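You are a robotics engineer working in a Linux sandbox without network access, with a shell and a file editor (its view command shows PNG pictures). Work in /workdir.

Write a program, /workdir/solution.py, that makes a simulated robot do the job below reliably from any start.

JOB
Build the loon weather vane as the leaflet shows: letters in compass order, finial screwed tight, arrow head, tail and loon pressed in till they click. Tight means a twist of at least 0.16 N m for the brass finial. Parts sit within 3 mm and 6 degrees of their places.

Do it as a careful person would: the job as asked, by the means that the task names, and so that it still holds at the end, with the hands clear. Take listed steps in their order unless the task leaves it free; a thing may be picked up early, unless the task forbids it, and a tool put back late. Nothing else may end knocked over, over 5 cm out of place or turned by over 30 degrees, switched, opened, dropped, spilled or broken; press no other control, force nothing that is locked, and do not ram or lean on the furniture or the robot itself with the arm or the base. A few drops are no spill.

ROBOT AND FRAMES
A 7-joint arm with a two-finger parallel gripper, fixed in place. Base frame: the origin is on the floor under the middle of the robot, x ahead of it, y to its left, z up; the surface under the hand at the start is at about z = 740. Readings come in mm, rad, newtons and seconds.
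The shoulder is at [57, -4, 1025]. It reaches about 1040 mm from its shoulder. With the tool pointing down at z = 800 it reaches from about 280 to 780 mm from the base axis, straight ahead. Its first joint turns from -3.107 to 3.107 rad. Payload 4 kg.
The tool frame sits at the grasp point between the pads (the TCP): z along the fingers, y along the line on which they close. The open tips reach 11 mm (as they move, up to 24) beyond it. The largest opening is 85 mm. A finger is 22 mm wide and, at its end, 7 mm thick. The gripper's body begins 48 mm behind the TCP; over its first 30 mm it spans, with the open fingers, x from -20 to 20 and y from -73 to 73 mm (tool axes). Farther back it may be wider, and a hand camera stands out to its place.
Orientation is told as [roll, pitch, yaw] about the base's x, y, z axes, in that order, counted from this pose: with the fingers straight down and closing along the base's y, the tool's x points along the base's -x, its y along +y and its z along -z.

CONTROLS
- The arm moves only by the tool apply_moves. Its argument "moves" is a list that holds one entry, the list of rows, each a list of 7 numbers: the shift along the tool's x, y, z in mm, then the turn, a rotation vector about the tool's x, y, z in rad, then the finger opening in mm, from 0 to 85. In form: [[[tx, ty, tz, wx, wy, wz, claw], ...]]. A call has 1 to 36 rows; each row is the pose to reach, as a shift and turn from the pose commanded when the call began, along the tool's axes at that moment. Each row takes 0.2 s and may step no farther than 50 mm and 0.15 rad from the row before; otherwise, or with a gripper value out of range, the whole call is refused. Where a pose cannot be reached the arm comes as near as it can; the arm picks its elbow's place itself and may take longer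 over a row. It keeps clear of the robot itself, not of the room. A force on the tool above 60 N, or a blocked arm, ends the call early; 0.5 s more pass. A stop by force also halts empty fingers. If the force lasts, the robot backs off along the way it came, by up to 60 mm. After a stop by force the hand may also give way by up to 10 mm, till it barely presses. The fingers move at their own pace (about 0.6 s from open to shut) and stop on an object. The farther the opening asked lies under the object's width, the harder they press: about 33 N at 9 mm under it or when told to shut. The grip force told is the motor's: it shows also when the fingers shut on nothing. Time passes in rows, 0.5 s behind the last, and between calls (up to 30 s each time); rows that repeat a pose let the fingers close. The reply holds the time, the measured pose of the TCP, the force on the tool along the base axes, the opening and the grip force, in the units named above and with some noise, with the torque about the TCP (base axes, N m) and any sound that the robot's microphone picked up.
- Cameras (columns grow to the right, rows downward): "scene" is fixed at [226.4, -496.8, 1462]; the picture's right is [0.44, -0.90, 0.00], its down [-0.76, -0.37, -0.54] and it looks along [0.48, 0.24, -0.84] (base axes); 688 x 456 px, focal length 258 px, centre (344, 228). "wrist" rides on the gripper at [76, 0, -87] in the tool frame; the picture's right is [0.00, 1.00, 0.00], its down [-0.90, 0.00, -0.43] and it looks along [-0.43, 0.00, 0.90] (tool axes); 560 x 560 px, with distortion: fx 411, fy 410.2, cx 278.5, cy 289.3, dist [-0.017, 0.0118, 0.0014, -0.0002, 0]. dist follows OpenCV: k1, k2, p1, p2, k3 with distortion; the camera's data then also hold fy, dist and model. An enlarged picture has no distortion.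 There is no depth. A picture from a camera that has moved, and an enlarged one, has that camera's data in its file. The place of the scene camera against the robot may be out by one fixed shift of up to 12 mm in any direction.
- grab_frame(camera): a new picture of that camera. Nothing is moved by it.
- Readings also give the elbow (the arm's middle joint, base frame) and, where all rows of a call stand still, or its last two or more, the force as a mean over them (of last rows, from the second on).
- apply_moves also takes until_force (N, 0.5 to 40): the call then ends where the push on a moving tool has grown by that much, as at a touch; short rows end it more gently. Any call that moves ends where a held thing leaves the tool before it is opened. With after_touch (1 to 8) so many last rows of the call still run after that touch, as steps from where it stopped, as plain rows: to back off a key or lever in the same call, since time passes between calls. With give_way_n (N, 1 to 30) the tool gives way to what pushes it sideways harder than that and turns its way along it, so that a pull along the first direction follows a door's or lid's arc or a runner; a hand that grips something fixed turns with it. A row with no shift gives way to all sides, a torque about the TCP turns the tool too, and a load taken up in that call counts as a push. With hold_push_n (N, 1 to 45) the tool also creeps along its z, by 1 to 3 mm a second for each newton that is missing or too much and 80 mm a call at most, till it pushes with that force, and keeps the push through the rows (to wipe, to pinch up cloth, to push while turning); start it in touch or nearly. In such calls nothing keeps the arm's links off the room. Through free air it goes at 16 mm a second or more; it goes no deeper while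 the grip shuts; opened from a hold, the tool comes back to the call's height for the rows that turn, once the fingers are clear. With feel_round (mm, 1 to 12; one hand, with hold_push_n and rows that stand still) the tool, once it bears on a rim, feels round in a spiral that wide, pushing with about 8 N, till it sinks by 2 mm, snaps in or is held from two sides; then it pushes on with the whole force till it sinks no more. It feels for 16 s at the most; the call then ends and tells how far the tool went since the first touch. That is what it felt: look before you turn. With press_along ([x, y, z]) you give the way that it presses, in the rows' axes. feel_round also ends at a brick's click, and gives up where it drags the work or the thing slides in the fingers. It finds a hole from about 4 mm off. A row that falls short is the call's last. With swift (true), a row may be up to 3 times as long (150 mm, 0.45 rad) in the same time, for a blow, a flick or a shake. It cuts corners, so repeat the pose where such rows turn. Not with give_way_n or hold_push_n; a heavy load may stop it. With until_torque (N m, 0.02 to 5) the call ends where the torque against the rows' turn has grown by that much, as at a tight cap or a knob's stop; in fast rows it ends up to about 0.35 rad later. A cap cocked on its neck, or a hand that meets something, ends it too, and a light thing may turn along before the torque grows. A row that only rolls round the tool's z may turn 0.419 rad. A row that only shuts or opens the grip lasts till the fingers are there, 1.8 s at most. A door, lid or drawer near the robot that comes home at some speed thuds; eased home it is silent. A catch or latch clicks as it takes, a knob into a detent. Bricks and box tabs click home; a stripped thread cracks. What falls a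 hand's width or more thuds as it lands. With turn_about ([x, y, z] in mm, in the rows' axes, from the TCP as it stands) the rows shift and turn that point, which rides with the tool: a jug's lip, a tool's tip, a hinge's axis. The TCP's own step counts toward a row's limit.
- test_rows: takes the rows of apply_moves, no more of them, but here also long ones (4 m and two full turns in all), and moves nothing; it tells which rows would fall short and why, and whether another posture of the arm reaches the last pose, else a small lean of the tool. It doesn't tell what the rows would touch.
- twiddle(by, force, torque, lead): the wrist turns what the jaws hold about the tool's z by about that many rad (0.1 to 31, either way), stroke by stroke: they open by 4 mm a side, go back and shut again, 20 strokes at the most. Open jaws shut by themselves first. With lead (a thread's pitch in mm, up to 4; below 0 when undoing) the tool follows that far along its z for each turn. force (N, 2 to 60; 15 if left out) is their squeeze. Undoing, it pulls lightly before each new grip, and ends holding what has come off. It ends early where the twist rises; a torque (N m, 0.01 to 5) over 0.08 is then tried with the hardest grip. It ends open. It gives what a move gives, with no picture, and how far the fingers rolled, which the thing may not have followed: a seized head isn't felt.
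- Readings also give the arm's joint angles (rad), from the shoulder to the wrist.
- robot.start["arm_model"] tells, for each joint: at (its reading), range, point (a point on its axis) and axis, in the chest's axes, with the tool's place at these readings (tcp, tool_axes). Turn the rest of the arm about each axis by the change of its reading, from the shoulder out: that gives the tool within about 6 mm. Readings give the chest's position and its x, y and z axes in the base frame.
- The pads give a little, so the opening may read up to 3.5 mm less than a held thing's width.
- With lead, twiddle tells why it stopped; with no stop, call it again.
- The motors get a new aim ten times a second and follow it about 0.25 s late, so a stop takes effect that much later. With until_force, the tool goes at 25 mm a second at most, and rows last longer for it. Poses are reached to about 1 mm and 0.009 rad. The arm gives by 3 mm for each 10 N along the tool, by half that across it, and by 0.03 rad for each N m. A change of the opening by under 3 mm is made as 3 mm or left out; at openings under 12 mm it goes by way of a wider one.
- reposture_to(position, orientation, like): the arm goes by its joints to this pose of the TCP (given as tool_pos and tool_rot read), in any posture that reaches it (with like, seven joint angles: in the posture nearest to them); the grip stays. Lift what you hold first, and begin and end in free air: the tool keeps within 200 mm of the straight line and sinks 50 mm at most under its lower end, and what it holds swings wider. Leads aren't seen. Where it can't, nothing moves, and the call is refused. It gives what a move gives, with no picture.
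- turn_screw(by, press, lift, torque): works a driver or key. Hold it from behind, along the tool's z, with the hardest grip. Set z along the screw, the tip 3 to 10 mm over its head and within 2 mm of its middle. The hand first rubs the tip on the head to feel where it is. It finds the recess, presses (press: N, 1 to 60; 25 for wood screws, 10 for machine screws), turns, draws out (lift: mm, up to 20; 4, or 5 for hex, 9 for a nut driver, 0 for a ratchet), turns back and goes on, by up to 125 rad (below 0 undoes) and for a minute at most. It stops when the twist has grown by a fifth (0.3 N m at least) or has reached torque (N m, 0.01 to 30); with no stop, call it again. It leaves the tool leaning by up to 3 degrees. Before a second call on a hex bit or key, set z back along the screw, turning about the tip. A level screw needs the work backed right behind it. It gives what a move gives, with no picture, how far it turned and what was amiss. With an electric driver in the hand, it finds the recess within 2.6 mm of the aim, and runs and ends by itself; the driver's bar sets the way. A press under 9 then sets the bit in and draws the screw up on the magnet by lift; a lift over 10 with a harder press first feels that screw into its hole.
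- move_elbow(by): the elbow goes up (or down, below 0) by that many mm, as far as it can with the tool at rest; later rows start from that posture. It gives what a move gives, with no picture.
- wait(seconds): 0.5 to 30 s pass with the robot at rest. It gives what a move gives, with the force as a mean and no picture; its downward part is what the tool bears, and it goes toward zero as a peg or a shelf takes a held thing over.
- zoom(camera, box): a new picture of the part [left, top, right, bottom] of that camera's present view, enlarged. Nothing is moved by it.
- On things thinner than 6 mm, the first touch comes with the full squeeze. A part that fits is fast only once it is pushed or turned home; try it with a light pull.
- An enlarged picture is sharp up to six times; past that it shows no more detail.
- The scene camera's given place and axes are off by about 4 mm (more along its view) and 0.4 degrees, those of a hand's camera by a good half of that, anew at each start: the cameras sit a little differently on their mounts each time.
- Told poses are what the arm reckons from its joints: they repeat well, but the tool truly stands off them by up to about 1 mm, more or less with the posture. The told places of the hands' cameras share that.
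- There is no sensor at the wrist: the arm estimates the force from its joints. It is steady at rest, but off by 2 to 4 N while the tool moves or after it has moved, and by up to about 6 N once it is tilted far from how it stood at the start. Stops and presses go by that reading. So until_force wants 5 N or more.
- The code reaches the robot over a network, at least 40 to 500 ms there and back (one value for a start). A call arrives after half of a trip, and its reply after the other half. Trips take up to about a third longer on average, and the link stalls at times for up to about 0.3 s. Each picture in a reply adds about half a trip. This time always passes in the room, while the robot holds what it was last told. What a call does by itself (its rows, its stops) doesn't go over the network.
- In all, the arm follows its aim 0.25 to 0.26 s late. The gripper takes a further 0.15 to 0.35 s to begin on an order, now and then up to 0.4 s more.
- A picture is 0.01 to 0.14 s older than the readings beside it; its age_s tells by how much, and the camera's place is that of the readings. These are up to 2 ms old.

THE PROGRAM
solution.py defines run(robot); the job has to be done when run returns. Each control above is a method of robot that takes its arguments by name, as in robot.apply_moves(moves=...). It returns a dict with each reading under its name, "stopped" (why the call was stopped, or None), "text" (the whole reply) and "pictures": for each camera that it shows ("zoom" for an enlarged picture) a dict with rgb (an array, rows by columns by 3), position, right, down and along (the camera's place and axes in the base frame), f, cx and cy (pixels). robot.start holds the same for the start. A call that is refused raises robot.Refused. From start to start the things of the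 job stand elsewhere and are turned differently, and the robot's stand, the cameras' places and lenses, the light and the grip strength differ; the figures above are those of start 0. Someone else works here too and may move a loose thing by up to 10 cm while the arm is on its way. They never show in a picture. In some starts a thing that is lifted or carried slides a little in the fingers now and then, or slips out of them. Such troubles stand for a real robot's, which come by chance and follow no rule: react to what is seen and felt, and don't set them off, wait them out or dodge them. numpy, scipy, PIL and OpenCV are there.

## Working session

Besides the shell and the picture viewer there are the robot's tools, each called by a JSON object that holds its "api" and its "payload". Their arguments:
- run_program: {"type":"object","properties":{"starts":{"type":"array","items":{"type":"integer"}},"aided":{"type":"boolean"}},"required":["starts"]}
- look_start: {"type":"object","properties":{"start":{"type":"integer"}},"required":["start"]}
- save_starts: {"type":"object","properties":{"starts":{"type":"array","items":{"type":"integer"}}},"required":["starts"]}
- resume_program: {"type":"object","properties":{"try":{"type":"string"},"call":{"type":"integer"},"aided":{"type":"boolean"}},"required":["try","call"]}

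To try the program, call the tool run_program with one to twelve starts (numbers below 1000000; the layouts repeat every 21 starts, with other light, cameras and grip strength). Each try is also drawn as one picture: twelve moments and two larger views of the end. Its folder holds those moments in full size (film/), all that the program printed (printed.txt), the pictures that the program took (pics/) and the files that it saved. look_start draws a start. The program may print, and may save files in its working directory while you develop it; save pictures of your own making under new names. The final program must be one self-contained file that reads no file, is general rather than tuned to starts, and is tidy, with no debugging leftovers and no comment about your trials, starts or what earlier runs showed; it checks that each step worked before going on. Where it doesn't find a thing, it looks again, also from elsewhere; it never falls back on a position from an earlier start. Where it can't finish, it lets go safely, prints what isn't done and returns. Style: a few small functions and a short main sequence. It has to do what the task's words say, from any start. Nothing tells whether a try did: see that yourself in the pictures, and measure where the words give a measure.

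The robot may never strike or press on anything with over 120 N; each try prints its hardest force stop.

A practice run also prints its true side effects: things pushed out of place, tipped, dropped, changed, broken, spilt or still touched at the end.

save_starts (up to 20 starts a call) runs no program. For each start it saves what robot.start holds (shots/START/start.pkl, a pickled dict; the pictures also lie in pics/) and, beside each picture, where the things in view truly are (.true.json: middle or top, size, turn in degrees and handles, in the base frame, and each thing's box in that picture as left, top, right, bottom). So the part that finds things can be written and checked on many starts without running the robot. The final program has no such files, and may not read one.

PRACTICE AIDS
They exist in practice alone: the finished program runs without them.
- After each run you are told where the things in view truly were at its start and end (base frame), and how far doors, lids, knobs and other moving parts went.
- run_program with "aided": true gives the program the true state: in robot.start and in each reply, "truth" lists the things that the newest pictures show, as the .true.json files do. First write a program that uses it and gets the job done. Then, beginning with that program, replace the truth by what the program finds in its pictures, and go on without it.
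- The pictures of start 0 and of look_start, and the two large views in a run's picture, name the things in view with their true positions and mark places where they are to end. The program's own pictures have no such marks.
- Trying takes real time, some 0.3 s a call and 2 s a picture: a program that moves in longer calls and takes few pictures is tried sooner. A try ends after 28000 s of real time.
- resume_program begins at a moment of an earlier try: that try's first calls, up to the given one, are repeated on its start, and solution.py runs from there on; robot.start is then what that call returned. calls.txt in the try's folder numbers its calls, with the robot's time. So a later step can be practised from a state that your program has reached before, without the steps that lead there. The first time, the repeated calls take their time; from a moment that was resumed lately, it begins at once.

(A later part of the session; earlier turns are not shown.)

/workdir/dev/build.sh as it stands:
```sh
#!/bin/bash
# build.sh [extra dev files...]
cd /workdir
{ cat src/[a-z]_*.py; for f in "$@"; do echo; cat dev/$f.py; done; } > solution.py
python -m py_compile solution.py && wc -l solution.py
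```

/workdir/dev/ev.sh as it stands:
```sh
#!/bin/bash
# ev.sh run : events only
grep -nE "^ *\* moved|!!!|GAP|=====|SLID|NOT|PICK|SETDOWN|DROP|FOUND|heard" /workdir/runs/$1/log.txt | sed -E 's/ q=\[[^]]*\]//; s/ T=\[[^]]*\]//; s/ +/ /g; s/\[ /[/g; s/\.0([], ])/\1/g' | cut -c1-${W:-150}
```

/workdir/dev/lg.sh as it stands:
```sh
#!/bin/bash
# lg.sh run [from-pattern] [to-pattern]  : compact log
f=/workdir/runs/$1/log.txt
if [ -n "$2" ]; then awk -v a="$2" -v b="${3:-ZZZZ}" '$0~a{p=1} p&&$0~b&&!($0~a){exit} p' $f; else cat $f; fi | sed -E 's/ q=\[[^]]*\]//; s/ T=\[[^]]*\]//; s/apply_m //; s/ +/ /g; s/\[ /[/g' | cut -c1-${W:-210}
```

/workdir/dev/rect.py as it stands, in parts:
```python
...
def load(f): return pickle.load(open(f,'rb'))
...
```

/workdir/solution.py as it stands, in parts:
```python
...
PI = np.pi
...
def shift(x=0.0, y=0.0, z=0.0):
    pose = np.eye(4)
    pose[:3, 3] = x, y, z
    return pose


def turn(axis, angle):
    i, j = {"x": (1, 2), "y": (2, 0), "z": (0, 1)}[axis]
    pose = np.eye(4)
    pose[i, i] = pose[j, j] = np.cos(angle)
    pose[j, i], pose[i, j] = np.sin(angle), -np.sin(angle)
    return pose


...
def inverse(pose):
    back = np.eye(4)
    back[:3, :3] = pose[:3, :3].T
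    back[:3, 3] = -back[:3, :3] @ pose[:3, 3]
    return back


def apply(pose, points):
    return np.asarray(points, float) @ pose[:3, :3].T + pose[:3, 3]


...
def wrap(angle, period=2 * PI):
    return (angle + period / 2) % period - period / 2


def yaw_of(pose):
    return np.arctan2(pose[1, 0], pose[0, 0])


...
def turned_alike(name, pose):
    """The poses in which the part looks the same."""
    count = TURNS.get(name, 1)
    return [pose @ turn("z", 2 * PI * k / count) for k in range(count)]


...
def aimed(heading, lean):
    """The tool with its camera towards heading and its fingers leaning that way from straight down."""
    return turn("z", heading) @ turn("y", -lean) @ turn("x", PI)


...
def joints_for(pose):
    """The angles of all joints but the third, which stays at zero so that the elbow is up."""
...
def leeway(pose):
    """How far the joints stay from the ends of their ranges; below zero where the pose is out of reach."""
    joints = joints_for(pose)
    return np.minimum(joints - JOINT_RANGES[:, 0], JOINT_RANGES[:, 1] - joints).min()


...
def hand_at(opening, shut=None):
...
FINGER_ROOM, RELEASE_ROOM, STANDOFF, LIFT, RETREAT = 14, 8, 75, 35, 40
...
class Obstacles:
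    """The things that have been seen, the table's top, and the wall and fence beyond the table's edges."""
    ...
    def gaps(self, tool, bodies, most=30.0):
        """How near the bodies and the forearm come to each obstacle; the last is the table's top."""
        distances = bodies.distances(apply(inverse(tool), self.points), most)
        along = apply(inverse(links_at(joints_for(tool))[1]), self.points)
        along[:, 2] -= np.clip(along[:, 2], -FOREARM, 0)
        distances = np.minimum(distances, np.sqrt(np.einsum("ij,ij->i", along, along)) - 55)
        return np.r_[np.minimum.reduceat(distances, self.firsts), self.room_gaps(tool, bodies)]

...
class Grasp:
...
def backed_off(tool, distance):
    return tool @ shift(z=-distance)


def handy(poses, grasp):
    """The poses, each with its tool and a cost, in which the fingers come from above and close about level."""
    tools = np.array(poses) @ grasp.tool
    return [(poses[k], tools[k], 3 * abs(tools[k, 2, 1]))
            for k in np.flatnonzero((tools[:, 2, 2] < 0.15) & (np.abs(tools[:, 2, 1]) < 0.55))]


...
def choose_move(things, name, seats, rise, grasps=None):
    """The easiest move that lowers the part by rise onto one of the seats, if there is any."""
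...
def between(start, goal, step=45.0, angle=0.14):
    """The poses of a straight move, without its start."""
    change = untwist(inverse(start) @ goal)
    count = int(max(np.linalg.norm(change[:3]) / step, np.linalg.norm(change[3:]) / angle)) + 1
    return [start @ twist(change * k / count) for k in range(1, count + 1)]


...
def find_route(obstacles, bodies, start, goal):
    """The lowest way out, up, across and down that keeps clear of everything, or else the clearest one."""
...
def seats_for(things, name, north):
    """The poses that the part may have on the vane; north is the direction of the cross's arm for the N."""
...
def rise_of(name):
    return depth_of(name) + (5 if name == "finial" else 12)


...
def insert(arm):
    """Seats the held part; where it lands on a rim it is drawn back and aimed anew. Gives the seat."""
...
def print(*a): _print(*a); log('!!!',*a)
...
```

```bash
cd /workdir && dev/ev.sh 023_start0 | grep -v "GAP" | awk '/===== tail/{p=1} p' | head -30; echo; dev/ev.sh 023_start0 | awk '/===== W/{p=1} /===== S/{p=0} p' | head -30
```

```text
605:===== tail cpu=156
606:PICK tail cost=1.66 at=[-0. -0. 25.49] w=10 lean=0
617:!!! Setback: can't bring the tail to its place as it is held
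618:===== stock cpu=158
622:===== tail cpu=161
623:!!! Setback: can't bring the tail to its place as it is held
631:===== stock cpu=161
638:===== find_lost ['tail'] fallen {'W', 'finial', 'tail'} cpu=165
650: FOUND {'tail': [605.8, 172.2, 765]} left []
653:===== tail cpu=173
654:PICK tail cost=1.67 at=[-0. -0. 25.49] w=10 lean=0
666:!!! Setback: can't bring the tail to its place as it is held
667:===== stock cpu=175
671:===== tail cpu=177
672:!!! Setback: can't bring the tail to its place as it is held
681:!!! Not done: tail, loon

165:===== W cpu=77
166:PICK W cost=0.63 at=[-1.24 0. 37.43] w=8 lean=7
194: * moved cross [613, -187, 841] -97 0 -> [613, -186, 842] -98 4
196: GAP -6.0
198: * moved W [626, -89, 862] -98 0 -> [626, -87, 862] -98 3
206:!!! Setback: the W isn't on its seat
207:===== stock cpu=82
```

```bash
cd /workdir && W=200 dev/lg.sh 023_start0 "===== tail" "===== stock" | head -40
```

```text
===== tail cpu=156
PICK tail cost=1.66 at=[-0. -0. 25.49] w=10 lean=0
#467 t=1032 n=2 p=[592.9 -312.3 1006. ] F=[0.8 -1.3 0.9] g=24.0/0.1 
#468 t=1039 n=33 p=[495.9 -422.1 886.8] F=[-0.4 -1.1 1. ] g=24.0/0.0 
 fit166 tail q=0.83 d=[-0.53 -0.05 0. ] w=[0. -0. -0.74] at=[498.61 -394.11 776. ] yaw=-96.6 true=[499.0, -394.0, 776.0] -97.0 0
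#470 t=1041 n=4 p=[495.6 -422.2 846.5] F=[0.2 -0.7 0.8] g=24.0/0.1 
 fit167 tail q=0.82 d=[-0.13 0.58 -0. ] w=[-0. 0. -0.09] at=[498.48 -393.53 776. ] yaw=-96.7 true=[499.0, -394.0, 776.0] -97.0 0
#472 t=1044 n=11 {'until_force': 10} p=[495.4 -421.9 811.2] F=[0.5 -0.7 1.1] g=24.0/0.0 
#473 t=1046 n=2 p=[495.5 -421.9 811.4] F=[0.6 -0.7 1.3] g=10.0/32.9 
 fit168 tail q=0.73 d=[-0.39 0.04 -0.5 ] w=[0. 0.25 -0.01] at=[498.96 -393.87 776.62] yaw=-96.8 true=[499.0, -394.0, 776.0] -97.0 0
#475 t=1048 n=6 p=[494.9 -422.4 846.4] F=[0. -1.5 -0.3] g=10.0/32.7 
 * in hand tail [28.74 -0.31 35.26] tilt=0 yaw=-97.0 belief=[28.71 -0. 35.26]
!!! Setback: can't bring the tail to its place as it is held
```

```bash
cd /workdir && sed -n 1,80p dev/p3.py; ls runs/023_start0/state_*
```

```text
exec(open('p2.py').read().split("if __name__")[0])
def draw(th,label,tools=()):
    k=.42; im=np.full((760,640,3),255,np.uint8); px=lambda p:np.round(np.stack([(p[...,0]+100)*k+20,380-p[...,1]*k*1+np.clip(th['table'][1,3],-300,300)*k*.8],-1)).astype(np.int32)
    cv2.polylines(im,[px(apply(th['table'],np.array([(1,1,0),(-1,1,0),(-1,-1,0),(1,-1,0)])*(*np.array(TABLE_SIZE)/2,0)))],1,(0,0,0))
    cv2.polylines(im,[px(apply(th['table'],np.array([(-1,1,0),(1,1,0),(1,-1,0)])*(*np.array(TABLE_SIZE)/2,0)))],0,(0,0,255),2)
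    for r in (5,300,500,700): cv2.circle(im,tuple(map(int,px(SHOULDER))),int(r*k),(200,200,200))
    for n,p in th.items():
        if n=='table': continue
        for piece in SHAPES[n.split(':')[0]].pieces: cv2.fillConvexPoly(im,cv2.convexHull(px(apply(p,piece.reshape(-1,3)))),(150,200,220) if ':' in n else (0,0,255) if n=='finial' else (90,90,90)) if ':' not in n else cv2.polylines(im,[cv2.convexHull(px(apply(p,piece.reshape(-1,3))))],1,(0,150,200))
        if ':' not in n: cv2.putText(im,n[:5],tuple(map(int,px(p[:3,3])+(6,-6))),0,.4,(200,0,0))
    if 'finial' in th: cv2.line(im,*[tuple(map(int,px(apply(th['finial'],(0,0,z))))) for z in (0,90)],(0,0,255))
    cv2.putText(im,label,(5,20),0,.7,(0,0,0),2); return im
if __name__=='__main__':
    ims=[draw(world(st),str(st)) for st in map(int,sys.argv[1:])]; ims+=[ims[0]*0]*(-len(ims)%3)
    cv2.imwrite('/tmp/m.png',np.concatenate([np.concatenate(ims[i:i+3],1) for i in range(0,len(ims),3)]))
runs/023_start0/state_129_W.pkl
runs/023_start0/state_160_stock.pkl
runs/023_start0/state_162_S.pkl
runs/023_start0/state_187_E.pkl
runs/023_start0/state_215_N.pkl
runs/023_start0/state_241_smallball.pkl
runs/023_start0/state_267_sleeve.pkl
runs/023_start0/state_298_shaft.pkl
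runs/023_start0/state_2_stock.pkl
runs/023_start0/state_324_ring.pkl
runs/023_start0/state_351_finial.pkl
runs/023_start0/state_359_stock.pkl
runs/023_start0/state_385_finial.pkl
runs/023_start0/state_435_head.pkl
runs/023_start0/state_466_tail.pkl
runs/023_start0/state_475_stock.pkl
runs/023_start0/state_478_tail.pkl
runs/023_start0/state_484_stock.pkl
runs/023_start0/state_514_tail.pkl
runs/023_start0/state_524_stock.pkl
runs/023_start0/state_527_tail.pkl
runs/023_start0/state_63_largeball.pkl
runs/023_start0/state_95_cross.pkl
```

```bash
cd /workdir && dev/build.sh >/dev/null && cd dev && export OMP_NUM_THREADS=1 OPENBLAS_NUM_THREADS=1 && cat > y1.py <<'E'
import sys,pickle; sys.path.insert(0,'/workdir')
from solution import *
np.set_printoptions(precision=2,suppress=True,linewidth=190)
S=pickle.load(open(sys.argv[1],'rb')); th=S['things']; n=S['held']; g=Grasp(inverse(S['in_hand']),int(sys.argv[2]),0)
ob=Obstacles(th,n); seats=seats_for(th,n,S['north']); seats=[shift(*s[:3,3])@turn('z',yaw_of(s)) for s in seats]
names=['-']+[k for k in th if k not in(n,'table')]+['fence','wall','top']
b=hand_at(g.width+RELEASE_ROOM,g.width); print(g.tool)
for seat,tool,c in handy(seats,g):
    for t in [shift(z=z)@tool for z in np.linspace(0,rise_of(n),2)]+[backed_off(tool,20),backed_off(tool,40)]:
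        G=ob.gaps(t,b); print(round(leeway(t),2),{names[i]:round(G[i],1) for i in range(len(G)) if G[i]<8})
E
python y1.py ../runs/023_start0/state_475_stock.pkl 10; for r in 3 18 1; do echo; ./ev.sh 023_start$r | grep -B3 -m1 "can't bring"; ls ../runs/023_start$r/state_*stock* | sed 's/.*state_//' | sort -n | tr '\n' ' '; done; ./ev.sh 023_start19 | grep -B3 -m1 "can't bring";  ls ../runs/023_start19/state_*stock* | sed 's/.*state_//' | sort -n | tr '\n' ' '
```

```text
[[-1.    0.    0.01  0.03]
 [ 0.    1.    0.   -0.  ]
 [-0.01  0.   -1.   25.4 ]
 [ 0.    0.    0.    1.  ]]
0.65 {'shaft': np.float64(1.4)}
0.52 {}
0.59 {}
0.53 {}

1041: * moved finial [587, 382, 990] -111 1 -> [584, 380, 989] -111 0
1043:===== tail cpu=217
1044:PICK tail cost=1.66 at=[0. 0. 25.49] w=10 lean=0
1059:!!! Setback: can't bring the tail to its place as it is held
2_stock.pkl 436_stock.pkl 539_stock.pkl 774_stock.pkl 783_stock.pkl 819_stock.pkl 
555:===== head cpu=175
556:PICK head cost=1.96 at=[-2.63 0. 25.99] w=10 lean=7
570: SLID d=[1.71 0.13 -2.01] w=[-0.02 -0.36 0.04] belief=[22.55 0.15 35.33]
572:!!! Setback: can't bring the head to its place as it is held
2_stock.pkl 106_stock.pkl 442_stock.pkl 451_stock.pkl 559_stock.pkl 667_stock.pkl 775_stock.pkl 
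810:#603 t=1194 apply_m n=13 {'until_force': 12} p=[629.7 96.7 967.2] F=[-1.9 -1.8 2.9] g=10.0/36.1 stopped in row 11: the force on the tool changed b
816:===== tail cpu=180
817:PICK tail cost=2.24 at=[2.63 0. 25.99] w=10 lean=-7
828:!!! Setback: can't bring the tail to its place as it is held
2_stock.pkl 418_stock.pkl 441_stock.pkl 616_stock.pkl 625_stock.pkl 663_stock.pkl 773_stock.pkl 847_stock.pkl 850_stock.pkl 853_stock.pkl 279:===== N cpu=96
280:PICK N cost=0.61 at=[0. 0. 34.97] w=8 lean=0
290: SLID d=[-1.5 -0.08 0.52] w=[-0.01 0.4 -0. ] belief=[-0.86 -0.07 19.32]
293:!!! Setback: can't bring the N to its place as it is held
2_stock.pkl 216_stock.pkl 226_stock.pkl 347_stock.pkl 469_stock.pkl 542_stock.pkl 550_stock.pkl 669_stock.pkl 790_stock.pkl 909_stock.pkl 1027_stock.pkl 1034_stock.pkl 1148_stock.pkl 1264_stock.pkl 1378_stock.pkl 
```

```bash
cd /workdir/dev && export OMP_NUM_THREADS=1 OPENBLAS_NUM_THREADS=1 && python y1.py ../runs/023_start19/state_216_stock.pkl 8;  python y1.py ../runs/023_start18/state_442_stock.pkl 10; python y1.py ../runs/023_start3/state_774_stock.pkl 10; python y1.py ../runs/023_start1/state_616_stock.pkl 10; W=130 ./ev.sh 023_start19 | awk '/===== N/{p=1} p' | head -50
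```

```text
[[ 1.   -0.   -0.01  1.09]
 [-0.   -1.    0.   -0.08]
 [-0.01 -0.   -1.   35.81]
 [ 0.    0.    0.    1.  ]]
0.15 {}
-0.1 {}
-0.03 {}
-0.1 {}
[[ 0.99  0.    0.13 -4.36]
 [ 0.   -1.    0.    0.13]
 [ 0.13 -0.   -0.99 23.97]
 [ 0.    0.    0.    1.  ]]
0.6 {'shaft': np.float64(-0.4)}
0.44 {}
0.55 {}
0.49 {}
[[ 1.   0.  -0.   0.4]
 [-0.  -1.  -0.   0. ]
 [-0.   0.  -1.  25.9]
 [ 0.   0.   0.   1. ]]
0.75 {'shaft': np.float64(1.7)}
0.63 {}
0.69 {}
0.64 {}
[[ 0.99  0.   -0.13  2.95]
 [-0.   -1.   -0.    0.  ]
 [-0.13  0.   -0.99 26.  ]
 [ 0.    0.    0.    1.  ]]
0.6 {'shaft': np.float64(1.2)}
0.48 {}
0.55 {}
0.49 {}
279:===== N cpu=96
280:PICK N cost=0.61 at=[0. 0. 34.97] w=8 lean=0
290: SLID d=[-1.5 -0.08 0.52] w=[-0.01 0.4 -0. ] belief=[-0.86 -0.07 19.32]
293:!!! Setback: can't bring the N to its place as it is held
294:===== stock cpu=97
296:===== N cpu=97
297:!!! Setback: can't bring the N to its place as it is held
308:===== stock cpu=97
313:===== find_lost ['N'] fallen {'N'} cpu=99
332: FOUND {} left ['N']
335:===== find_lost ['N'] fallen {'N'} cpu=107
350: FOUND {} left ['N']
353:===== find_lost ['N'] fallen {'N'} cpu=113
370: FOUND {} left ['N']
373:===== find_lost ['N'] fallen {'N'} cpu=121
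392: FOUND {} left ['N']
396:===== find_lost ['N'] fallen {'N'} cpu=130
398: FOUND {} left ['N']
399:!!! Setback: can't find the N
400:===== stock cpu=132
405:===== find_lost ['N'] fallen {'N'} cpu=134
422: FOUND {} left ['N']
425:===== find_lost ['N'] fallen {'N'} cpu=144
440: FOUND {} left ['N']
443:===== find_lost ['N'] fallen {'N'} cpu=151
460: FOUND {} left ['N']
463:===== find_lost ['N'] fallen {'N'} cpu=160
482: FOUND {} left ['N']
486:===== find_lost ['N'] fallen {'N'} cpu=170
488: FOUND {} left ['N']
489:!!! Setback: can't find the N
490:===== stock cpu=173
495:===== find_lost ['N'] fallen {'N'} cpu=175
514: FOUND {'N': [69.3, -561.8, 757]} left []
515:===== N cpu=185
516:PICK N cost=0.71 at=[7.34 -0. 37.57] w=8 lean=38
524: * moved N [69, -561, 757] 1 90 -> [69, -562, 757] 81 90
528:SETDOWN N [646.72 -59.59 769. ] True
535: SLID d=[0.31 -0.01 1.1 ] w=[-0. 3.44 0. ] belief=[-6.31 -0.01 22.61]
542: GAP 9.2
550: SLID d=[-0.41 0.03 -0.12] w=[0. -2.17 0. ] belief=[-7.12 0.02 22.25]
551: GAP 8.7
559: GAP -5.6
561: * moved N [648, -59, 781] -135 2 -> [647, -59, 780] -135 0
563:PICK N cost=0.61 at=[0. 0. 34.97] w=8 lean=0
577:!!! Setback: can't bring the N to its place as it is held
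578:===== stock cpu=193
580:===== N cpu=193
581:!!! Setback: can't bring the N to its place as it is held
590:===== stock cpu=194
```

```bash
cd /workdir && W=140 dev/ev.sh 023_start10 | head -120
```

```text
2:===== stock cpu=2
14:===== find_lost ['leaflet', 'mast', 'large ball', 'cross', 'W', 'S', 'E', 'N', 'small ball', 'sleeve', 'shaft', 'ring', 'finial', 'head',
89: FOUND {'leaflet': [795.3, -421.9, 873.1], 'mast': [667.7, -126.8, 858.5], 'large ball': [515.6, 9.8, 765.5], 'cross': [867.6, 31.4, 750]
90:===== large ball cpu=60
91:PICK large ball cost=0.31 at=[-7.32 0. 31.11] w=53 lean=53
125: GAP -0.5
129:===== cross cpu=65
130:PICK cross cost=1.29 at=[58.34 -0. 25.48] w=10 lean=38
141:#113 t=215 apply_m n=33 p=[799.1 15.8 1064.5] F=[0.4 1.9 2.5] g=0.0/29.4 stopped in row 12: the held thing left the tool; the commanded 
143:!!! Setback: the cross slipped out of the fingers
144:===== stock cpu=68
149:===== find_lost ['cross'] fallen {'cross'} cpu=69
157: FOUND {'cross': [856.3, 19, 750]} left []
158:===== cross cpu=104
159:PICK cross cost=1.30 at=[58.34 -0. 25.48] w=10 lean=38
192: GAP -0.3
196:===== W cpu=114
197:PICK W cost=0.52 at=[1.24 -0. 37.43] w=8 lean=7
226: * moved cross [669, -127, 841] 153 0 -> [668, -127, 842] 153 4
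228: GAP -6.4
230: * moved W [624, -215, 862] 63 0 -> [623, -216, 862] 63 3
233:===== S cpu=120
234:PICK S cost=0.55 at=[1.24 -0. 37.43] w=8 lean=7
265: GAP -5.6
267: * moved S [755, -172, 862] 152 0 -> [756, -174, 862] 152 4
270:===== E cpu=124
271:PICK E cost=1.88 at=[3.12 -0. 39.65] w=8 lean=15
300: * moved S [756, -174, 862] 152 4 -> [756, -171, 867] 152 3
301: * moved W [623, -216, 862] 63 3 -> [623, -212, 873] 63 3
303: GAP -5.8
305: * moved cross [668, -127, 842] 153 4 -> [668, -127, 841] 153 0
306: * moved E [714, -39, 862] 62 0 -> [714, -40, 866] 63 0
307: * moved S [756, -171, 867] 152 3 -> [756, -172, 866] 152 0
308: * moved W [623, -212, 873] 63 3 -> [623, -214, 867] 63 0
316:===== N cpu=128
317:PICK N cost=0.69 at=[1.24 -0. 37.43] w=8 lean=7
346: * moved cross [668, -127, 841] 153 0 -> [668, -126, 842] 153 4
347: * moved E [714, -40, 866] 63 0 -> [711, -38, 867] 63 4
348: * moved S [756, -172, 866] 152 0 -> [754, -170, 874] 153 4
349: * moved W [623, -214, 867] 63 0 -> [622, -213, 867] 63 4
351: GAP -6.6
353: * moved cross [668, -126, 842] 153 4 -> [668, -127, 841] 153 0
354: * moved N [581, -82, 861] 153 0 -> [581, -82, 866] 153 0
355: * moved E [711, -38, 867] 63 4 -> [713, -39, 866] 64 0
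356: * moved S [754, -170, 874] 153 4 -> [756, -171, 866] 153 0
357: * moved W [622, -213, 867] 63 4 -> [624, -214, 867] 63 0
360:===== small ball cpu=131
361:PICK small ball cost=0.90 at=[-5.81 0. 27.57] w=37 lean=30
395: GAP -0.3
399:===== sleeve cpu=138
400:PICK sleeve cost=0.87 at=[-2.63 0. 32.34] w=20 lean=22
433: GAP 0.1
437:===== shaft cpu=147
438:PICK shaft cost=0.42 at=[-31.02 0. 26.33] w=8 lean=7
440:#346 t=634 apply_m n=18 p=[468.1 -487.5 840.2] F=[-1.1 1.3 1.4] g=21.6/0 {'heard': 'thud, thud'}
441: * moved mast [668, -127, 858] 63 0 -> [610, -180, 862] 107 3
442: * moved large ball [668, -127, 805] 122 0 -> [607, -182, 809] 171 3
443: * moved cross [668, -127, 841] 153 0 -> [609, -180, 845] -163 3
444: * moved N [581, -82, 866] 153 0 -> [517, -209, 875] -162 3
445: * moved E [713, -39, 866] 64 0 -> [581, -87, 870] 107 3
446: * moved S [756, -171, 866] 153 0 -> [704, -151, 865] -163 3
447: * moved W [624, -214, 867] 63 0 -> [668, -139, 756] 168 93
448: * moved small ball [669, -127, 869] 151 0 -> [610, -180, 872] -172 3
449: * moved sleeve [669, -127, 907] 116 0 -> [612, -180, 911] 155 3
450: * moved head [352, -384, 777] -135 2 -> [345, -390, 777] -135 4
451: * moved loon [431, -305, 804] -135 0 -> [425, -309, 804] -135 0
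452: * moved tail [512, -224, 776] -135 0 -> [501, -226, 776] -125 0
453: * moved ornament holder [435, -300, 763] -135 0 -> [428, -306, 763] -135 0
465: SLID d=[0.07 0.11 2.04] w=[0.01 -3.4 0.05] belief=[28.37 0.13 19.72]
476:!!! Setback: the mast isn't where it was
477:===== stock cpu=155
482:===== find_lost ['mast'] fallen {'cross'} cpu=158
484: FOUND {'mast': [605, -183.6, 858.5]} left []
485:===== shaft cpu=160
499:!!! Setback: the mast isn't where it was
507:===== stock cpu=165
512:===== find_lost ['mast', 'shaft'] fallen {'cross', 'shaft'} cpu=167
527: FOUND {'mast': [602.9, -182.1, 858.5], 'shaft': [405.4, -596, 754]} left []
528:===== shaft cpu=213
529:PICK shaft cost=0.44 at=[-29. -0. 26.47] w=8 lean=0
553:!!! Setback: the mast isn't where it was
554:===== stock cpu=219
562:===== find_lost ['mast'] fallen {'cross', 'shaft'} cpu=222
564: FOUND {'mast': [604.1, -181.2, 858.5]} left []
565:===== shaft cpu=225
569: SLID d=[-1. 0.02 1.98] w=[-0. 4.13 0.04] belief=[-29.93 -0. 16.66]
580:!!! Setback: the mast isn't where it was
590:!!! Not done: shaft, ring, finial, head, tail, loon
```

View /workdir/runs/023_start10/film.png

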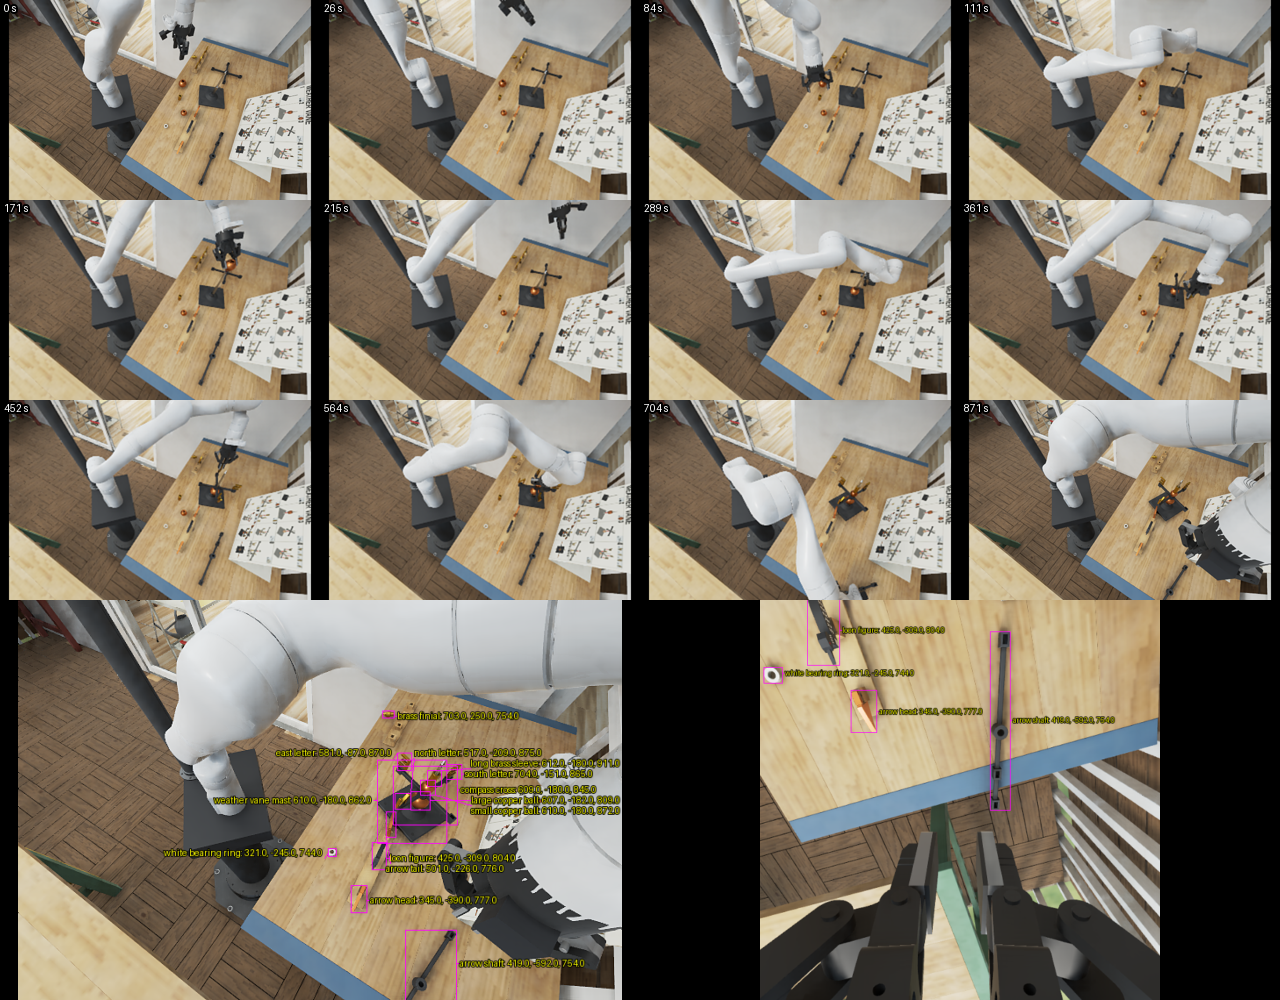

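```bash
cd /workdir && sed -n 425,442p runs/023_start10/log.txt | cut -c1-230; grep -nE "^34[3-6]\b" runs/023_start10/calls.txt | cut -c1-1500; ls runs/023_start10/film runs/023_start10/state_*
```

```text
  fit121 mast q=0.85 d=[-0.03  0.03  0.02] w=[ 0. -0. -0.] at=[ 667.9  -126.74  858.52] yaw=-26.9 true=[668.0, -127.0, 858.0] 63.0 0
  fit122 sleeve q=0.91 d=[ 0.23 -0.02 -0.38] w=[-0.   -0.11 -0.  ] at=[ 667.65 -125.95 1009.73] yaw=3.3 true=[668.0, -126.0, 1009.0] 117.0 0
#337 t=614 apply_m n=4  p=[ 664.6 -127.4 1012.7] F=[-2.2  0.9  2.3] T=[-0.38 -0.12 -0.28] g=18.4/37.7 q=[-0.32  0.51 -0.09  1.36 -0.09  0.89  0.34]   
   * in hand sleeve [-1.3  -0.29 12.12] tilt=0 yaw=116.0 belief=[-1.6  -0.   11.69]
#338 t=615 apply_m n=4  p=[ 664.8 -127.  1012.8] F=[-2.7  0.3  2.6] T=[-0.16 -0.22 -0.18] g=18.4/37.8 q=[-0.33  0.51 -0.1   1.38 -0.1   0.88  0.36]   
#339 t=620 apply_m n=24 {'until_force': 8} p=[ 665.1 -126.9  918. ] F=[-1.4  1.6  2.8] T=[-0.33 -0.03 -0.19] g=18.4/37.4 q=[-0.33  0.61 -0.1   1.53 -0.1   0.64  0.38] stopped in row 23: the force on the tool changed by as much as 
#340 t=622 wait n=0 {'seconds': 0.6} p=[ 665.2 -127.   918. ] F=[-1.2  1.5  2.5] T=[-0.33 -0.05 -0.19] g=18.4/37.5 q=[-0.33  0.61 -0.1   1.53 -0.1   0.64  0.38]   
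  fit123 sleeve q=0.94 d=[ 2.02 -0.06 -0.66] w=[-0.01  3.73 -0.  ] at=[ 669.84 -126.72  907.88] yaw=3.0 true=[669.0, -127.0, 907.0] 116.0 0
  GAP 0.1
#342 t=624 apply_m n=2  p=[ 665.2 -126.9  918. ] F=[-1.1  1.6  2.5] T=[-0.32 -0.05 -0.18] g=27.6/0.0 q=[-0.33  0.61 -0.1   1.53 -0.1   0.64  0.38]   
#343 t=626 apply_m n=6  p=[ 650.2 -127.7  954.9] F=[0.7 0.9 1.5] T=[-0.25  0.21 -0.29] g=27.6/0.1 q=[-0.35  0.53 -0.1   1.52 -0.1   0.71  0.38]   
  fit124 sleeve q=0.89 d=[ 0.29 -0.03  0.91] w=[-0.03 -0.1   0.  ] at=[ 668.2  -126.77  907.44] yaw=3.1 true=[669.0, -127.0, 907.0] 116.0 0
===== shaft cpu=147
PICK shaft cost=0.42 at=[-31.02   0.    26.33] w=8 lean=7 q=[-0.92  1.05  1.05 -0.15  1.05  1.71]
#345 t=630 apply_m n=2  p=[ 650.2 -127.7  954.8] F=[0.7 0.8 1.5] T=[-0.24  0.21 -0.29] g=21.6/0.0 q=[-0.35  0.53 -0.1   1.52 -0.1   0.71  0.38]   
#346 t=634 apply_m n=18  p=[ 468.1 -487.5  840.2] F=[-1.1  1.3  1.4] T=[-0.35 -0.09 -0.18] g=21.6/0.0 q=[-1.03  0.98 -0.22  0.98  0.05  1.2   1.6 ]   {'heard': 'thud, thud'}
   * moved mast [668.0, -127.0, 858.0] 63.0 0 -> [610.0, -180.0, 862.0] 107.0 3
   * moved large ball [668.0, -127.0, 805.0] 122.0 0 -> [607.0, -182.0, 809.0] 171.0 3
343:343 625.8 s apply_moves
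344:344 625.9 s zoom
345:345 629.8 s apply_moves
346:346 634.1 s apply_moves
runs/023_start10/state_103_cross.pkl
runs/023_start10/state_113_stock.pkl
runs/023_start10/state_139_cross.pkl
runs/023_start10/state_169_W.pkl
runs/023_start10/state_196_S.pkl
runs/023_start10/state_224_E.pkl
runs/023_start10/state_256_N.pkl
runs/023_start10/state_283_smallball.pkl
runs/023_start10/state_2_stock.pkl
runs/023_start10/state_314_sleeve.pkl
runs/023_start10/state_344_shaft.pkl
runs/023_start10/state_362_stock.pkl
runs/023_start10/state_382_shaft.pkl
runs/023_start10/state_397_stock.pkl
runs/023_start10/state_423_shaft.pkl
runs/023_start10/state_442_stock.pkl
runs/023_start10/state_464_shaft.pkl
runs/023_start10/state_72_largeball.pkl

runs/023_start10/film:
00_0s.png
01_26s.png
02_84s.png
03_111s.png
04_171s.png
05_215s.png
06_289s.png
07_361s.png
08_452s.png
09_564s.png
10_704s.png
11_871s.png
```

```bash
cd /workdir/dev && export OMP_NUM_THREADS=1 OPENBLAS_NUM_THREADS=1 && cat > y2.py <<'E'
import sys,pickle; sys.path.insert(0,'/workdir')
from solution import *
np.set_printoptions(precision=2,suppress=True,linewidth=190)
S=pickle.load(open('../runs/023_start10/state_344_shaft.pkl','rb')); th=S['things']
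start=shift(650.2,-127.7,954.8)@aimed(np.radians(3.3),np.radians(22.5)); print(joints_for(start))
m=choose_move(th,'shaft',[shift(*apply(th['mast'],(0,0,187)))@turn('z',yaw_of(min(turned_alike('cross',th['cross']),key=lambda p:abs(wrap(yaw_of(p)-S['north']+PI/2)))))],62)
goal=backed_off(m.pose@m.grasp.tool,75); ob=Obstacles(th); b=hand_at(22); names=['-']+[k for k in th if k!='table']+['fence','wall','top']
R=[start]+find_route(ob,b,start,goal); print(len(R))
for i,(a,c) in enumerate(zip(R,R[1:4])):
    for t in [a]+between(a,c,8):
        G=ob.gaps(t,b); print(i,t[:3,3],{names[i]:round(float(G[i]),1) for i in range(len(G)) if G[i]<8})
E
python y2.py
```

```text
[-0.28  0.53  1.53 -0.19  0.72  0.46]
16
0 [ 650.2 -127.7  954.8] {'mast': 7.1, 'sleeve': 5.5}
0 [ 650.2 -127.7  954.8] {'mast': 7.1, 'sleeve': 5.5}
1 [ 650.2 -127.7  954.8] {'mast': 7.1, 'sleeve': 5.5}
1 [ 649.69 -135.53  954.59] {'mast': -0.6, 'sleeve': 4.7}
1 [ 649.19 -143.37  954.39] {'mast': -1.3, 'sleeve': 4.9}
1 [ 648.68 -151.2   954.18] {'mast': 1.4, 'sleeve': 5.2}
1 [ 648.17 -159.04  953.98] {'mast': 5.0, 'sleeve': 6.1}
1 [ 647.67 -166.87  953.77] {}
2 [ 647.67 -166.87  953.77] {}
2 [ 646.44 -174.76  953.59] {}
2 [ 645.22 -182.65  953.4 ] {}
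2 [ 644.   -190.54  953.22] {}
2 [ 642.78 -198.43  953.04] {}
2 [ 641.56 -206.32  952.85] {}
```

```bash
cd /workdir && W=175 dev/lg.sh 023_start3 "===== sleeve" "===== stock" | head -60
```

```text
===== sleeve cpu=122
PICK sleeve cost=1.24 at=[-1.23 0. 35.33] w=20 lean=7
#326 t=598 n=2 p=[563.8 396.2 913.5] F=[0.2 -1.8 -4.4] g=34.4/0.0 
#327 t=606 n=36 p=[428. 51.2 950.5] F=[-0.3 0.8 1.6] g=34.4/0.0 
#328 t=608 n=6 p=[428.3 51.1 848.7] F=[-0.8 1.2 0.1] g=34.4/0.1 
 fit123 sleeve q=0.84 d=[-0.1 -0.61 -0. ] w=[0. 0. 0.] at=[419.29 56.49 760.5 ] yaw=148.2 true=[420.0, 56.0, 761.0] 71.0 0
#330 t=610 n=4 p=[424.3 54. 810.1] F=[-2.1 1.2 0.8] g=34.4/0.1 
 fit124 sleeve q=0.88 d=[-0.26 0.12 -0. ] w=[0. 0. 0.] at=[419.03 56.61 760.5 ] yaw=148.2 true=[420.0, 56.0, 761.0] 71.0 0
#332 t=613 n=11 {'until_force': 10} p=[420.4 55.6 775.2] F=[-0.7 0.2 1.6] g=34.4/0.1 
#333 t=615 n=2 p=[420.4 55.5 775.4] F=[-0.7 -0.1 1.8] g=19.5/29.8 
 fit125 sleeve q=0.86 d=[-0.48 0.03 -0.25] w=[-0. 0.3 -0. ] at=[419.33 56.16 760.68] yaw=148.1 true=[419.0, 56.0, 761.0] 71.0 0
 SLID d=[-0.48 0.03 -0.25] w=[-0. 0.3 -0. ] belief=[-0.71 0.03 14.75]
#335 t=618 n=6 p=[420.1 55.6 810.2] F=[0. 0.7 -2.7] g=19.5/30.3 
 * in hand sleeve [-0.88 -0.19 15.22] tilt=0 yaw=71.0 belief=[-0.71 0.03 14.75]
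#336 t=623 n=21 p=[581.5 378.5 1044.6] F=[0.1 -0.8 -2.8] g=19.5/29.2 
 fit126 sleeve q=0.94 d=[0.1 -0.01 -0.17] w=[0. -0.08 0. ] at=[582.02 379.69 1030.07] yaw=67.8 true=[582.0, 380.0, 1030.0] -9.0 0
#338 t=625 n=4 p=[582.4 378.4 1023.1] F=[-0.9 0.1 -0.8] g=19.5/29.5 
 * in hand sleeve [-0.97 0.26 14.09] tilt=1 yaw=-9.0 belief=[-0.71 0.03 14.75]
 fit127 sleeve q=0.94 d=[0.1 -0.02 -0.18] w=[0. -0.09 0. ] at=[582.94 379.48 1008.57] yaw=67.8 true=[583.0, 379.0, 1009.0] -9.0 1
#340 t=628 n=5 p=[545.3 392.7 1023.9] F=[-1.2 0.6 -2.7] g=19.5/29.8 
 * in hand sleeve [-0.39 0.08 14.97] tilt=1 yaw=-9.0 belief=[-0.71 0.03 14.75]
#342 t=630 n=7 p=[619.3 363.9 1022.2] F=[-0.8 0.6 0. ] g=19.5/30.0 
 * in hand sleeve [-0.45 0.16 14.25] tilt=1 yaw=-9.0 belief=[-0.71 0.03 14.75]
#344 t=632 n=5 p=[582.5 378. 1023.1] F=[-0.1 -0.4 -2.4] g=19.5/29.3 
 * in hand sleeve [-0.76 0.01 15.12] tilt=1 yaw=-9.0 belief=[-0.71 0.03 14.75]
 fit128 mast q=0.82 d=[0.18 -0.11 0.26] w=[-0. -0. -0.] at=[582.93 379.23 858.35] yaw=37.9 true=[583.0, 379.0, 858.0] -142.0 0
 fit129 sleeve q=0.94 d=[0.07 -0.02 -0.13] w=[0. -0.07 -0. ] at=[583.02 379.05 1008.52] yaw=67.8 true=[583.0, 379.0, 1008.0] -9.0 1
#346 t=635 n=4 p=[582.5 378.3 1016.1] F=[-1. -0.6 -0.8] g=19.5/30.1 
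 * in hand sleeve [-1.01 0.21 14.09] tilt=0 yaw=-9.0 belief=[-0.71 0.03 14.75]
#347 t=640 n=24 {'until_force': 8} p=[582.6 378.6 927.9] F=[-0.9 -0.6 1. ] g=18.9/29.1 stopped in row 21: the force on the tool changed by as much as was asked; the commanded 
#348 t=641 wait n=0 {'seconds': 0.6} p=[582.7 378.7 927.9] F=[-0.8 -0.5 0.8] g=18.9/30.1 
 fit130 sleeve q=0.88 d=[-0.3 0.04 -0.15] w=[0.01 -0.39 0. ] at=[583.11 379.49 913.3 ] yaw=67.8 true=[584.0, 380.0, 913.0] 2.0 0
 SLID d=[-0.3 0.04 -0.15] w=[0.01 -0.39 0. ] belief=[-1.03 0.08 14.59]
 GAP 7.0
#350 t=647 n=23 {'until_force': 20} p=[582. 379. 1023.] F=[-2.2 -0.4 -2.1] g=18.9/30.2 
 * in hand sleeve [-0.67 0.55 15.04] tilt=0 yaw=2.0 belief=[-1.03 0.08 14.59]
#351 t=649 n=4 p=[582.7 378. 1044. ] F=[-0.6 -0.1 -0.1] g=18.9/29.7 
 fit131 sleeve q=0.91 d=[-0.08 0.01 0.08] w=[0.01 -0.07 0. ] at=[583.09 378.72 1029.31] yaw=67.8 true=[584.0, 379.0, 1029.0] 2.0 0
#353 t=651 n=4 p=[583.1 378.6 1024. ] F=[0.2 1.7 -1.5] g=18.9/30.0 
 * in hand sleeve [-1.12 0.68 13.97] tilt=0 yaw=2.0 belief=[-1.03 0.08 14.59]
 fit132 sleeve q=0.90 d=[-0.06 0.01 0.06] w=[0.01 -0.07 0. ] at=[583.5 379.34 1009.33] yaw=67.8 true=[584.0, 379.0, 1009.0] 2.0 0
#355 t=654 n=5 p=[545.6 393.6 1024. ] F=[0.9 0.2 -1.3] g=18.9/29.5 
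 * in hand sleeve [-1.44 0.22 14.94] tilt=0 yaw=2.0 belief=[-1.03 0.08 14.59]
#357 t=656 n=7 p=[620.5 363.8 1023.9] F=[-1.2 1.1 -1. ] g=18.9/29.7 
 * in hand sleeve [-0.66 0.01 14.94] tilt=0 yaw=2.0 belief=[-1.03 0.08 14.59]
#359 t=658 n=5 p=[583.1 378.8 1023.7] F=[0.2 -0.2 -1.3] g=18.9/30.1 
 * in hand sleeve [-0.51 0.41 14.76] tilt=0 yaw=2.0 belief=[-1.03 0.08 14.59]
 fit133 mast q=0.82 d=[-0.16 0.03 0.18] w=[0. 0. -0.] at=[582.77 379.26 858.53] yaw=37.9 true=[583.0, 379.0, 858.0] -142.0 0
 fit134 sleeve q=0.90 d=[-0.11 0.01 0.12] w=[0.01 -0.08 0. ] at=[583.46 379.54 1008.97] yaw=67.9 true=[584.0, 380.0, 1009.0] 2.0 0
#361 t=661 n=4 p=[582.7 377.9 1016.4] F=[-2.4 0.9 -1.4] g=18.9/29.6 
 * in hand sleeve [-0.79 -0.14 14.42] tilt=0 yaw=2.0 belief=[-1.03 0.08 14.59]
#362 t=662 n=4 p=[582.7 377.9 1016.5] F=[-2.3 1. -1.5] g=18.9/29.4 
#363 t=664 n=4 p=[582.5 378.9 1016.4] F=[-1.6 -0.2 -0.8] g=18.9/29.5 
#364 t=665 n=4 p=[581.6 378.1 1016.3] F=[-1.2 0.8 0. ] g=18.9/29.8 
#365 t=670 n=24 {'until_force': 8} p=[582.4 378.5 928. ] F=[-1.5 -0.9 2.4] g=18.5/30.0 stopped in row 21: the force on the tool changed by as much as was asked; the commanded 
#366 t=671 wait n=0 {'seconds': 0.6} p=[582.6 378.7 928.1] F=[-1. -0.2 1.4] g=18.5/30.0 
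 fit135 sleeve q=0.92 d=[0.01 0.05 0.04] w=[0.01 -0.51 0. ] at=[583.18 379.52 913.47] yaw=67.9 true=[583.0, 380.0, 913.0] 2.0 1
 GAP 7.0
#368 t=677 n=23 {'until_force': 20} p=[582.6 379. 1023. ] F=[-0.4 1.5 -2.9] g=18.5/29.7 
 * in hand sleeve [-0.97 -0.11 15.01] tilt=0 yaw=2.0 belief=[-1.03 0.08 14.59]
```

```bash
cd /workdir && W=130 dev/ev.sh 023_start3 | awk '/===== sleeve/{p=1} /===== ring/{p=0} p' | head -50; echo;  W=130 dev/ev.sh 023_start1 | awk '/===== sleeve/{p=1} /===== ring/{p=0} p' | head -50
```

```text
441:===== sleeve cpu=122
442:PICK sleeve cost=1.24 at=[-1.23 0. 35.33] w=20 lean=7
452: SLID d=[-0.48 0.03 -0.25] w=[-0. 0.3 -0. ] belief=[-0.71 0.03 14.75]
473: SLID d=[-0.3 0.04 -0.15] w=[0.01 -0.39 0. ] belief=[-1.03 0.08 14.59]
474: GAP 7.0
498: GAP 7.0
520: GAP 34.5
544: SLID d=[0.41 0.03 0.01] w=[0.01 -3.67 0. ] belief=[-0.78 0.1 14.53]
545: GAP 77.2
569: SLID d=[-0.33 -0.08 -0.23] w=[-0.01 2.98 -0. ] belief=[-0.98 0.03 14.34]
570: GAP 78.6
592: SLID d=[0.37 0.02 0.1 ] w=[0. -3.44 0. ] belief=[-0.74 0.04 14.38]
593: GAP 89.0
596:!!! Setback: the sleeve doesn't go home
597:===== stock cpu=147
599:===== sleeve cpu=147
618: GAP 6.0
641: GAP 6.2
665: GAP 77.2
686: SLID d=[-0.22 -0.02 -0.15] w=[0. 0.34 0. ] belief=[-0.95 0.03 14.23]
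687: GAP 6.3
709: SLID d=[-0.16 0. -0.14] w=[0. 1.39 0. ] belief=[-1.06 0.03 14.12]
710: GAP 73.6
731: SLID d=[0.77 0.04 0.17] w=[0.01 -5.44 0. ] belief=[-0.48 0.07 14.17]
732: GAP 90.2
735:!!! Setback: the sleeve doesn't go home
742:===== stock cpu=162
747:===== find_lost ['sleeve'] fallen {'E', 'sleeve'} cpu=165
757: FOUND {'sleeve': [474.4, -227.4, 750]} left []
758:===== sleeve cpu=169
759:PICK sleeve cost=2.40 at=[-14.78 0. 32.13] w=20 lean=38
790: GAP 3.1
794:===== shaft cpu=178
795:PICK shaft cost=0.41 at=[-31.02 0. 26.33] w=8 lean=7
826: GAP 0.3

430:===== sleeve cpu=111
431:PICK sleeve cost=0.93 at=[-1.78 0. 32.63] w=20 lean=15
444: SLID d=[-0.71 -0.01 -0.27] w=[0. 0.48 0. ] belief=[-2.66 -0.01 11.53]
466: GAP 9.3
489: GAP 8.6
510: SLID d=[0.22 -0.04 0.04] w=[-0.01 -0.28 -0. ] belief=[-2.45 -0.04 11.56]
511: GAP 8.4
534: SLID d=[0.32 0.01 -0.16] w=[0. -1.78 -0. ] belief=[-2.11 -0.04 11.32]
535: GAP 78.3
558: SLID d=[-0.08 0. -0.14] w=[0. 1. -0.] belief=[-2.21 -0.03 11.22]
559: GAP 78.5
581: SLID d=[0.21 -0.02 -0.13] w=[-0. -0.68 -0. ] belief=[-1.98 -0.05 11.07]
582: GAP 90.0
585:!!! Setback: the sleeve doesn't go home
586:===== stock cpu=136
588:===== sleeve cpu=136
607: GAP 0.5
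611:===== shaft cpu=140
612:PICK shaft cost=0.42 at=[-31.02 0. 26.33] w=8 lean=7
617: * moved shaft [739, -110, 754] -59 0 -> [749, -189, 754] -59 0
619:!!! Setback: the shaft isn't where it was
620:===== stock cpu=143
625:===== find_lost ['shaft'] fallen set() cpu=144
630: FOUND {'shaft': [749.1, -189.2, 754]} left []
631:===== shaft cpu=151
632:PICK shaft cost=0.42 at=[-31.02 0. 26.33] w=8 lean=7
663: GAP -0.6
```

```bash
cd /workdir && W=200 dev/lg.sh 023_start1 "===== sleeve" "===== shaft" | grep -E "until_force': 8|wait|GAP|fit.*sleeve q" | grep -B3 GAP | cut -c1-150| head -36; grep -h "PICK sleeve" runs/02[0-3]*/log.txt | cut -c1-70; for r in runs/02[0-3]*; do awk '/PICK sleeve/{p=1} p&&/GAP/{print FILENAME,$0; exit}' $r/log.txt; done
```

```text
#333 t=582 n=24 {'until_force': 8} p=[600.1 229.4 927.6] F=[-1.9 -2.6 0.4] g=18.5/35.8 stopped in row 20: the force on the tool changed by as much as 
#334 t=583 wait n=0 {'seconds': 0.6} p=[600.4 229.6 927.7] F=[-0.8 -2.1 0.2] g=18.5/35.6 
 fit129 sleeve q=0.90 d=[0.06 -0.03 -0.1 ] w=[-0. -0.19 -0. ] at=[600.69 229.7 915.99] yaw=25.9 true=[601.0, 230.0, 916.0] 3.0 0
 GAP 9.3
--
#350 t=610 n=24 {'until_force': 8} p=[599.9 229.4 927.5] F=[-1. -2.1 -0.5] g=18.5/35.7 stopped in row 20: the force on the tool changed by as much as 
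#351 t=612 wait n=0 {'seconds': 0.6} p=[600. 229.1 927.5] F=[-1. -2.6 0.4] g=18.5/36.1 
 fit134 sleeve q=0.88 d=[-0.01 -0.03 -0.03] w=[-0.01 -0.16 -0. ] at=[600.18 229.16 915.7 ] yaw=26.4 true=[600.0, 229.0, 916.0] 3.0 1
 GAP 8.6
--
#365 t=636 n=24 {'until_force': 8} p=[599. 229.1 927. ] F=[1.6 -0.2 2. ] g=18.5/36.1 stopped in row 21: the force on the tool changed by as much as wa
#366 t=637 wait n=0 {'seconds': 0.6} p=[599. 229. 927.] F=[5. 1.4 1. ] g=18.5/35.3 
 fit139 sleeve q=0.92 d=[0.22 -0.04 0.04] w=[-0.01 -0.28 -0. ] at=[599.46 229.25 915.2 ] yaw=26.4 true=[600.0, 229.0, 915.0] 4.0 0
 GAP 8.4
--
#382 t=661 n=24 {'until_force': 8} p=[601.4 230.5 997.2] F=[-2.3 -1.2 -1.3] g=18.5/36.3 stopped in row 6: the force on the tool changed by as much as 
#383 t=662 wait n=0 {'seconds': 0.6} p=[601.2 230.4 997.2] F=[-2.2 -1.1 -1.1] g=18.5/35.7 
 fit144 sleeve q=0.92 d=[0.32 0.01 -0.16] w=[0. -1.78 -0. ] at=[601.8 230.92 985.71] yaw=41.5 true=[602.0, 231.0, 985.0] 19.0 2
 GAP 78.3
--
#399 t=684 n=24 {'until_force': 8} p=[598. 227.2 996.3] F=[0.4 -0.5 -0.2] g=18.5/35.1 stopped in row 7: the force on the tool changed by as much as wa
#400 t=685 wait n=0 {'seconds': 0.6} p=[596.9 227.5 997.5] F=[2.1 1.3 1. ] g=18.5/35.5 
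 fit149 sleeve q=0.92 d=[-0.08 0. -0.14] w=[0. 1. -0.] at=[597.72 228.22 986.12] yaw=41.5 true=[598.0, 228.0, 986.0] 19.0 1
 GAP 78.5
--
#415 t=705 n=24 {'until_force': 8} p=[603.6 231.3 1009. ] F=[-2.1 -1.3 1. ] g=18.5/35.9 stopped in row 4: the force on the tool changed by as much as 
#416 t=707 wait n=0 {'seconds': 0.6} p=[603.6 231.4 1008.9] F=[-1.7 -1.8 0.9] g=18.5/35.8 
 fit154 sleeve q=0.93 d=[0.21 -0.02 -0.13] w=[-0. -0.68 -0. ] at=[604.44 231.84 997.7 ] yaw=26.2 true=[605.0, 232.0, 997.0] 3.0 1
 GAP 90.0
--
#431 t=731 n=24 {'until_force': 8} p=[599.5 229. 918.6] F=[-2.3 -1.5 -1.9] g=18.5/36.1 stopped in row 22: the force on the tool changed by as much as 
#432 t=732 wait n=0 {'seconds': 0.6} p=[599.6 229. 918.6] F=[-1.9 -1.4 -2.5] g=18.5/36.3 
 fit159 sleeve q=0.94 d=[-0.13 0.01 0.23] w=[-0. -0.03 -0. ] at=[600.53 229.5 907.15] yaw=26.1 true=[601.0, 229.0, 907.0] 3.0 0
 GAP 0.5
PICK sleeve cost=0.88 at=[-2.61  0.   32.35] w=20 lean=22 q=[-0.09  0.
PICK sleeve cost=0.83 at=[-2.61  0.   32.35] w=20 lean=22 q=[-1.1   1.
PICK sleeve cost=0.83 at=[-2.63  0.   32.34] w=20 lean=22 q=[-1.03  1.
PICK sleeve cost=0.93 at=[-1.78  0.   32.63] w=20 lean=15 q=[ 0.35  0.
PICK sleeve cost=0.87 at=[-2.63  0.   32.34] w=20 lean=22 q=[ 0.06  0.
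PICK sleeve cost=0.85 at=[-2.63  0.   32.34] w=20 lean=22 q=[ 0.02  1.
PICK sleeve cost=1.24 at=[-1.23  0.   35.33] w=20 lean=7 q=[ 0.09  0.6
PICK sleeve cost=2.40 at=[-14.78   0.    32.13] w=20 lean=38 q=[-1.01 
runs/022_start1/log.txt   GAP -0.1
runs/022_start9/log.txt   GAP 0.5
runs/023_start0/log.txt   GAP 0.5
runs/023_start1/log.txt   GAP 9.3
runs/023_start10/log.txt   GAP 0.1
runs/023_start18/log.txt   GAP -0.2
runs/023_start3/log.txt   GAP 7.0
```

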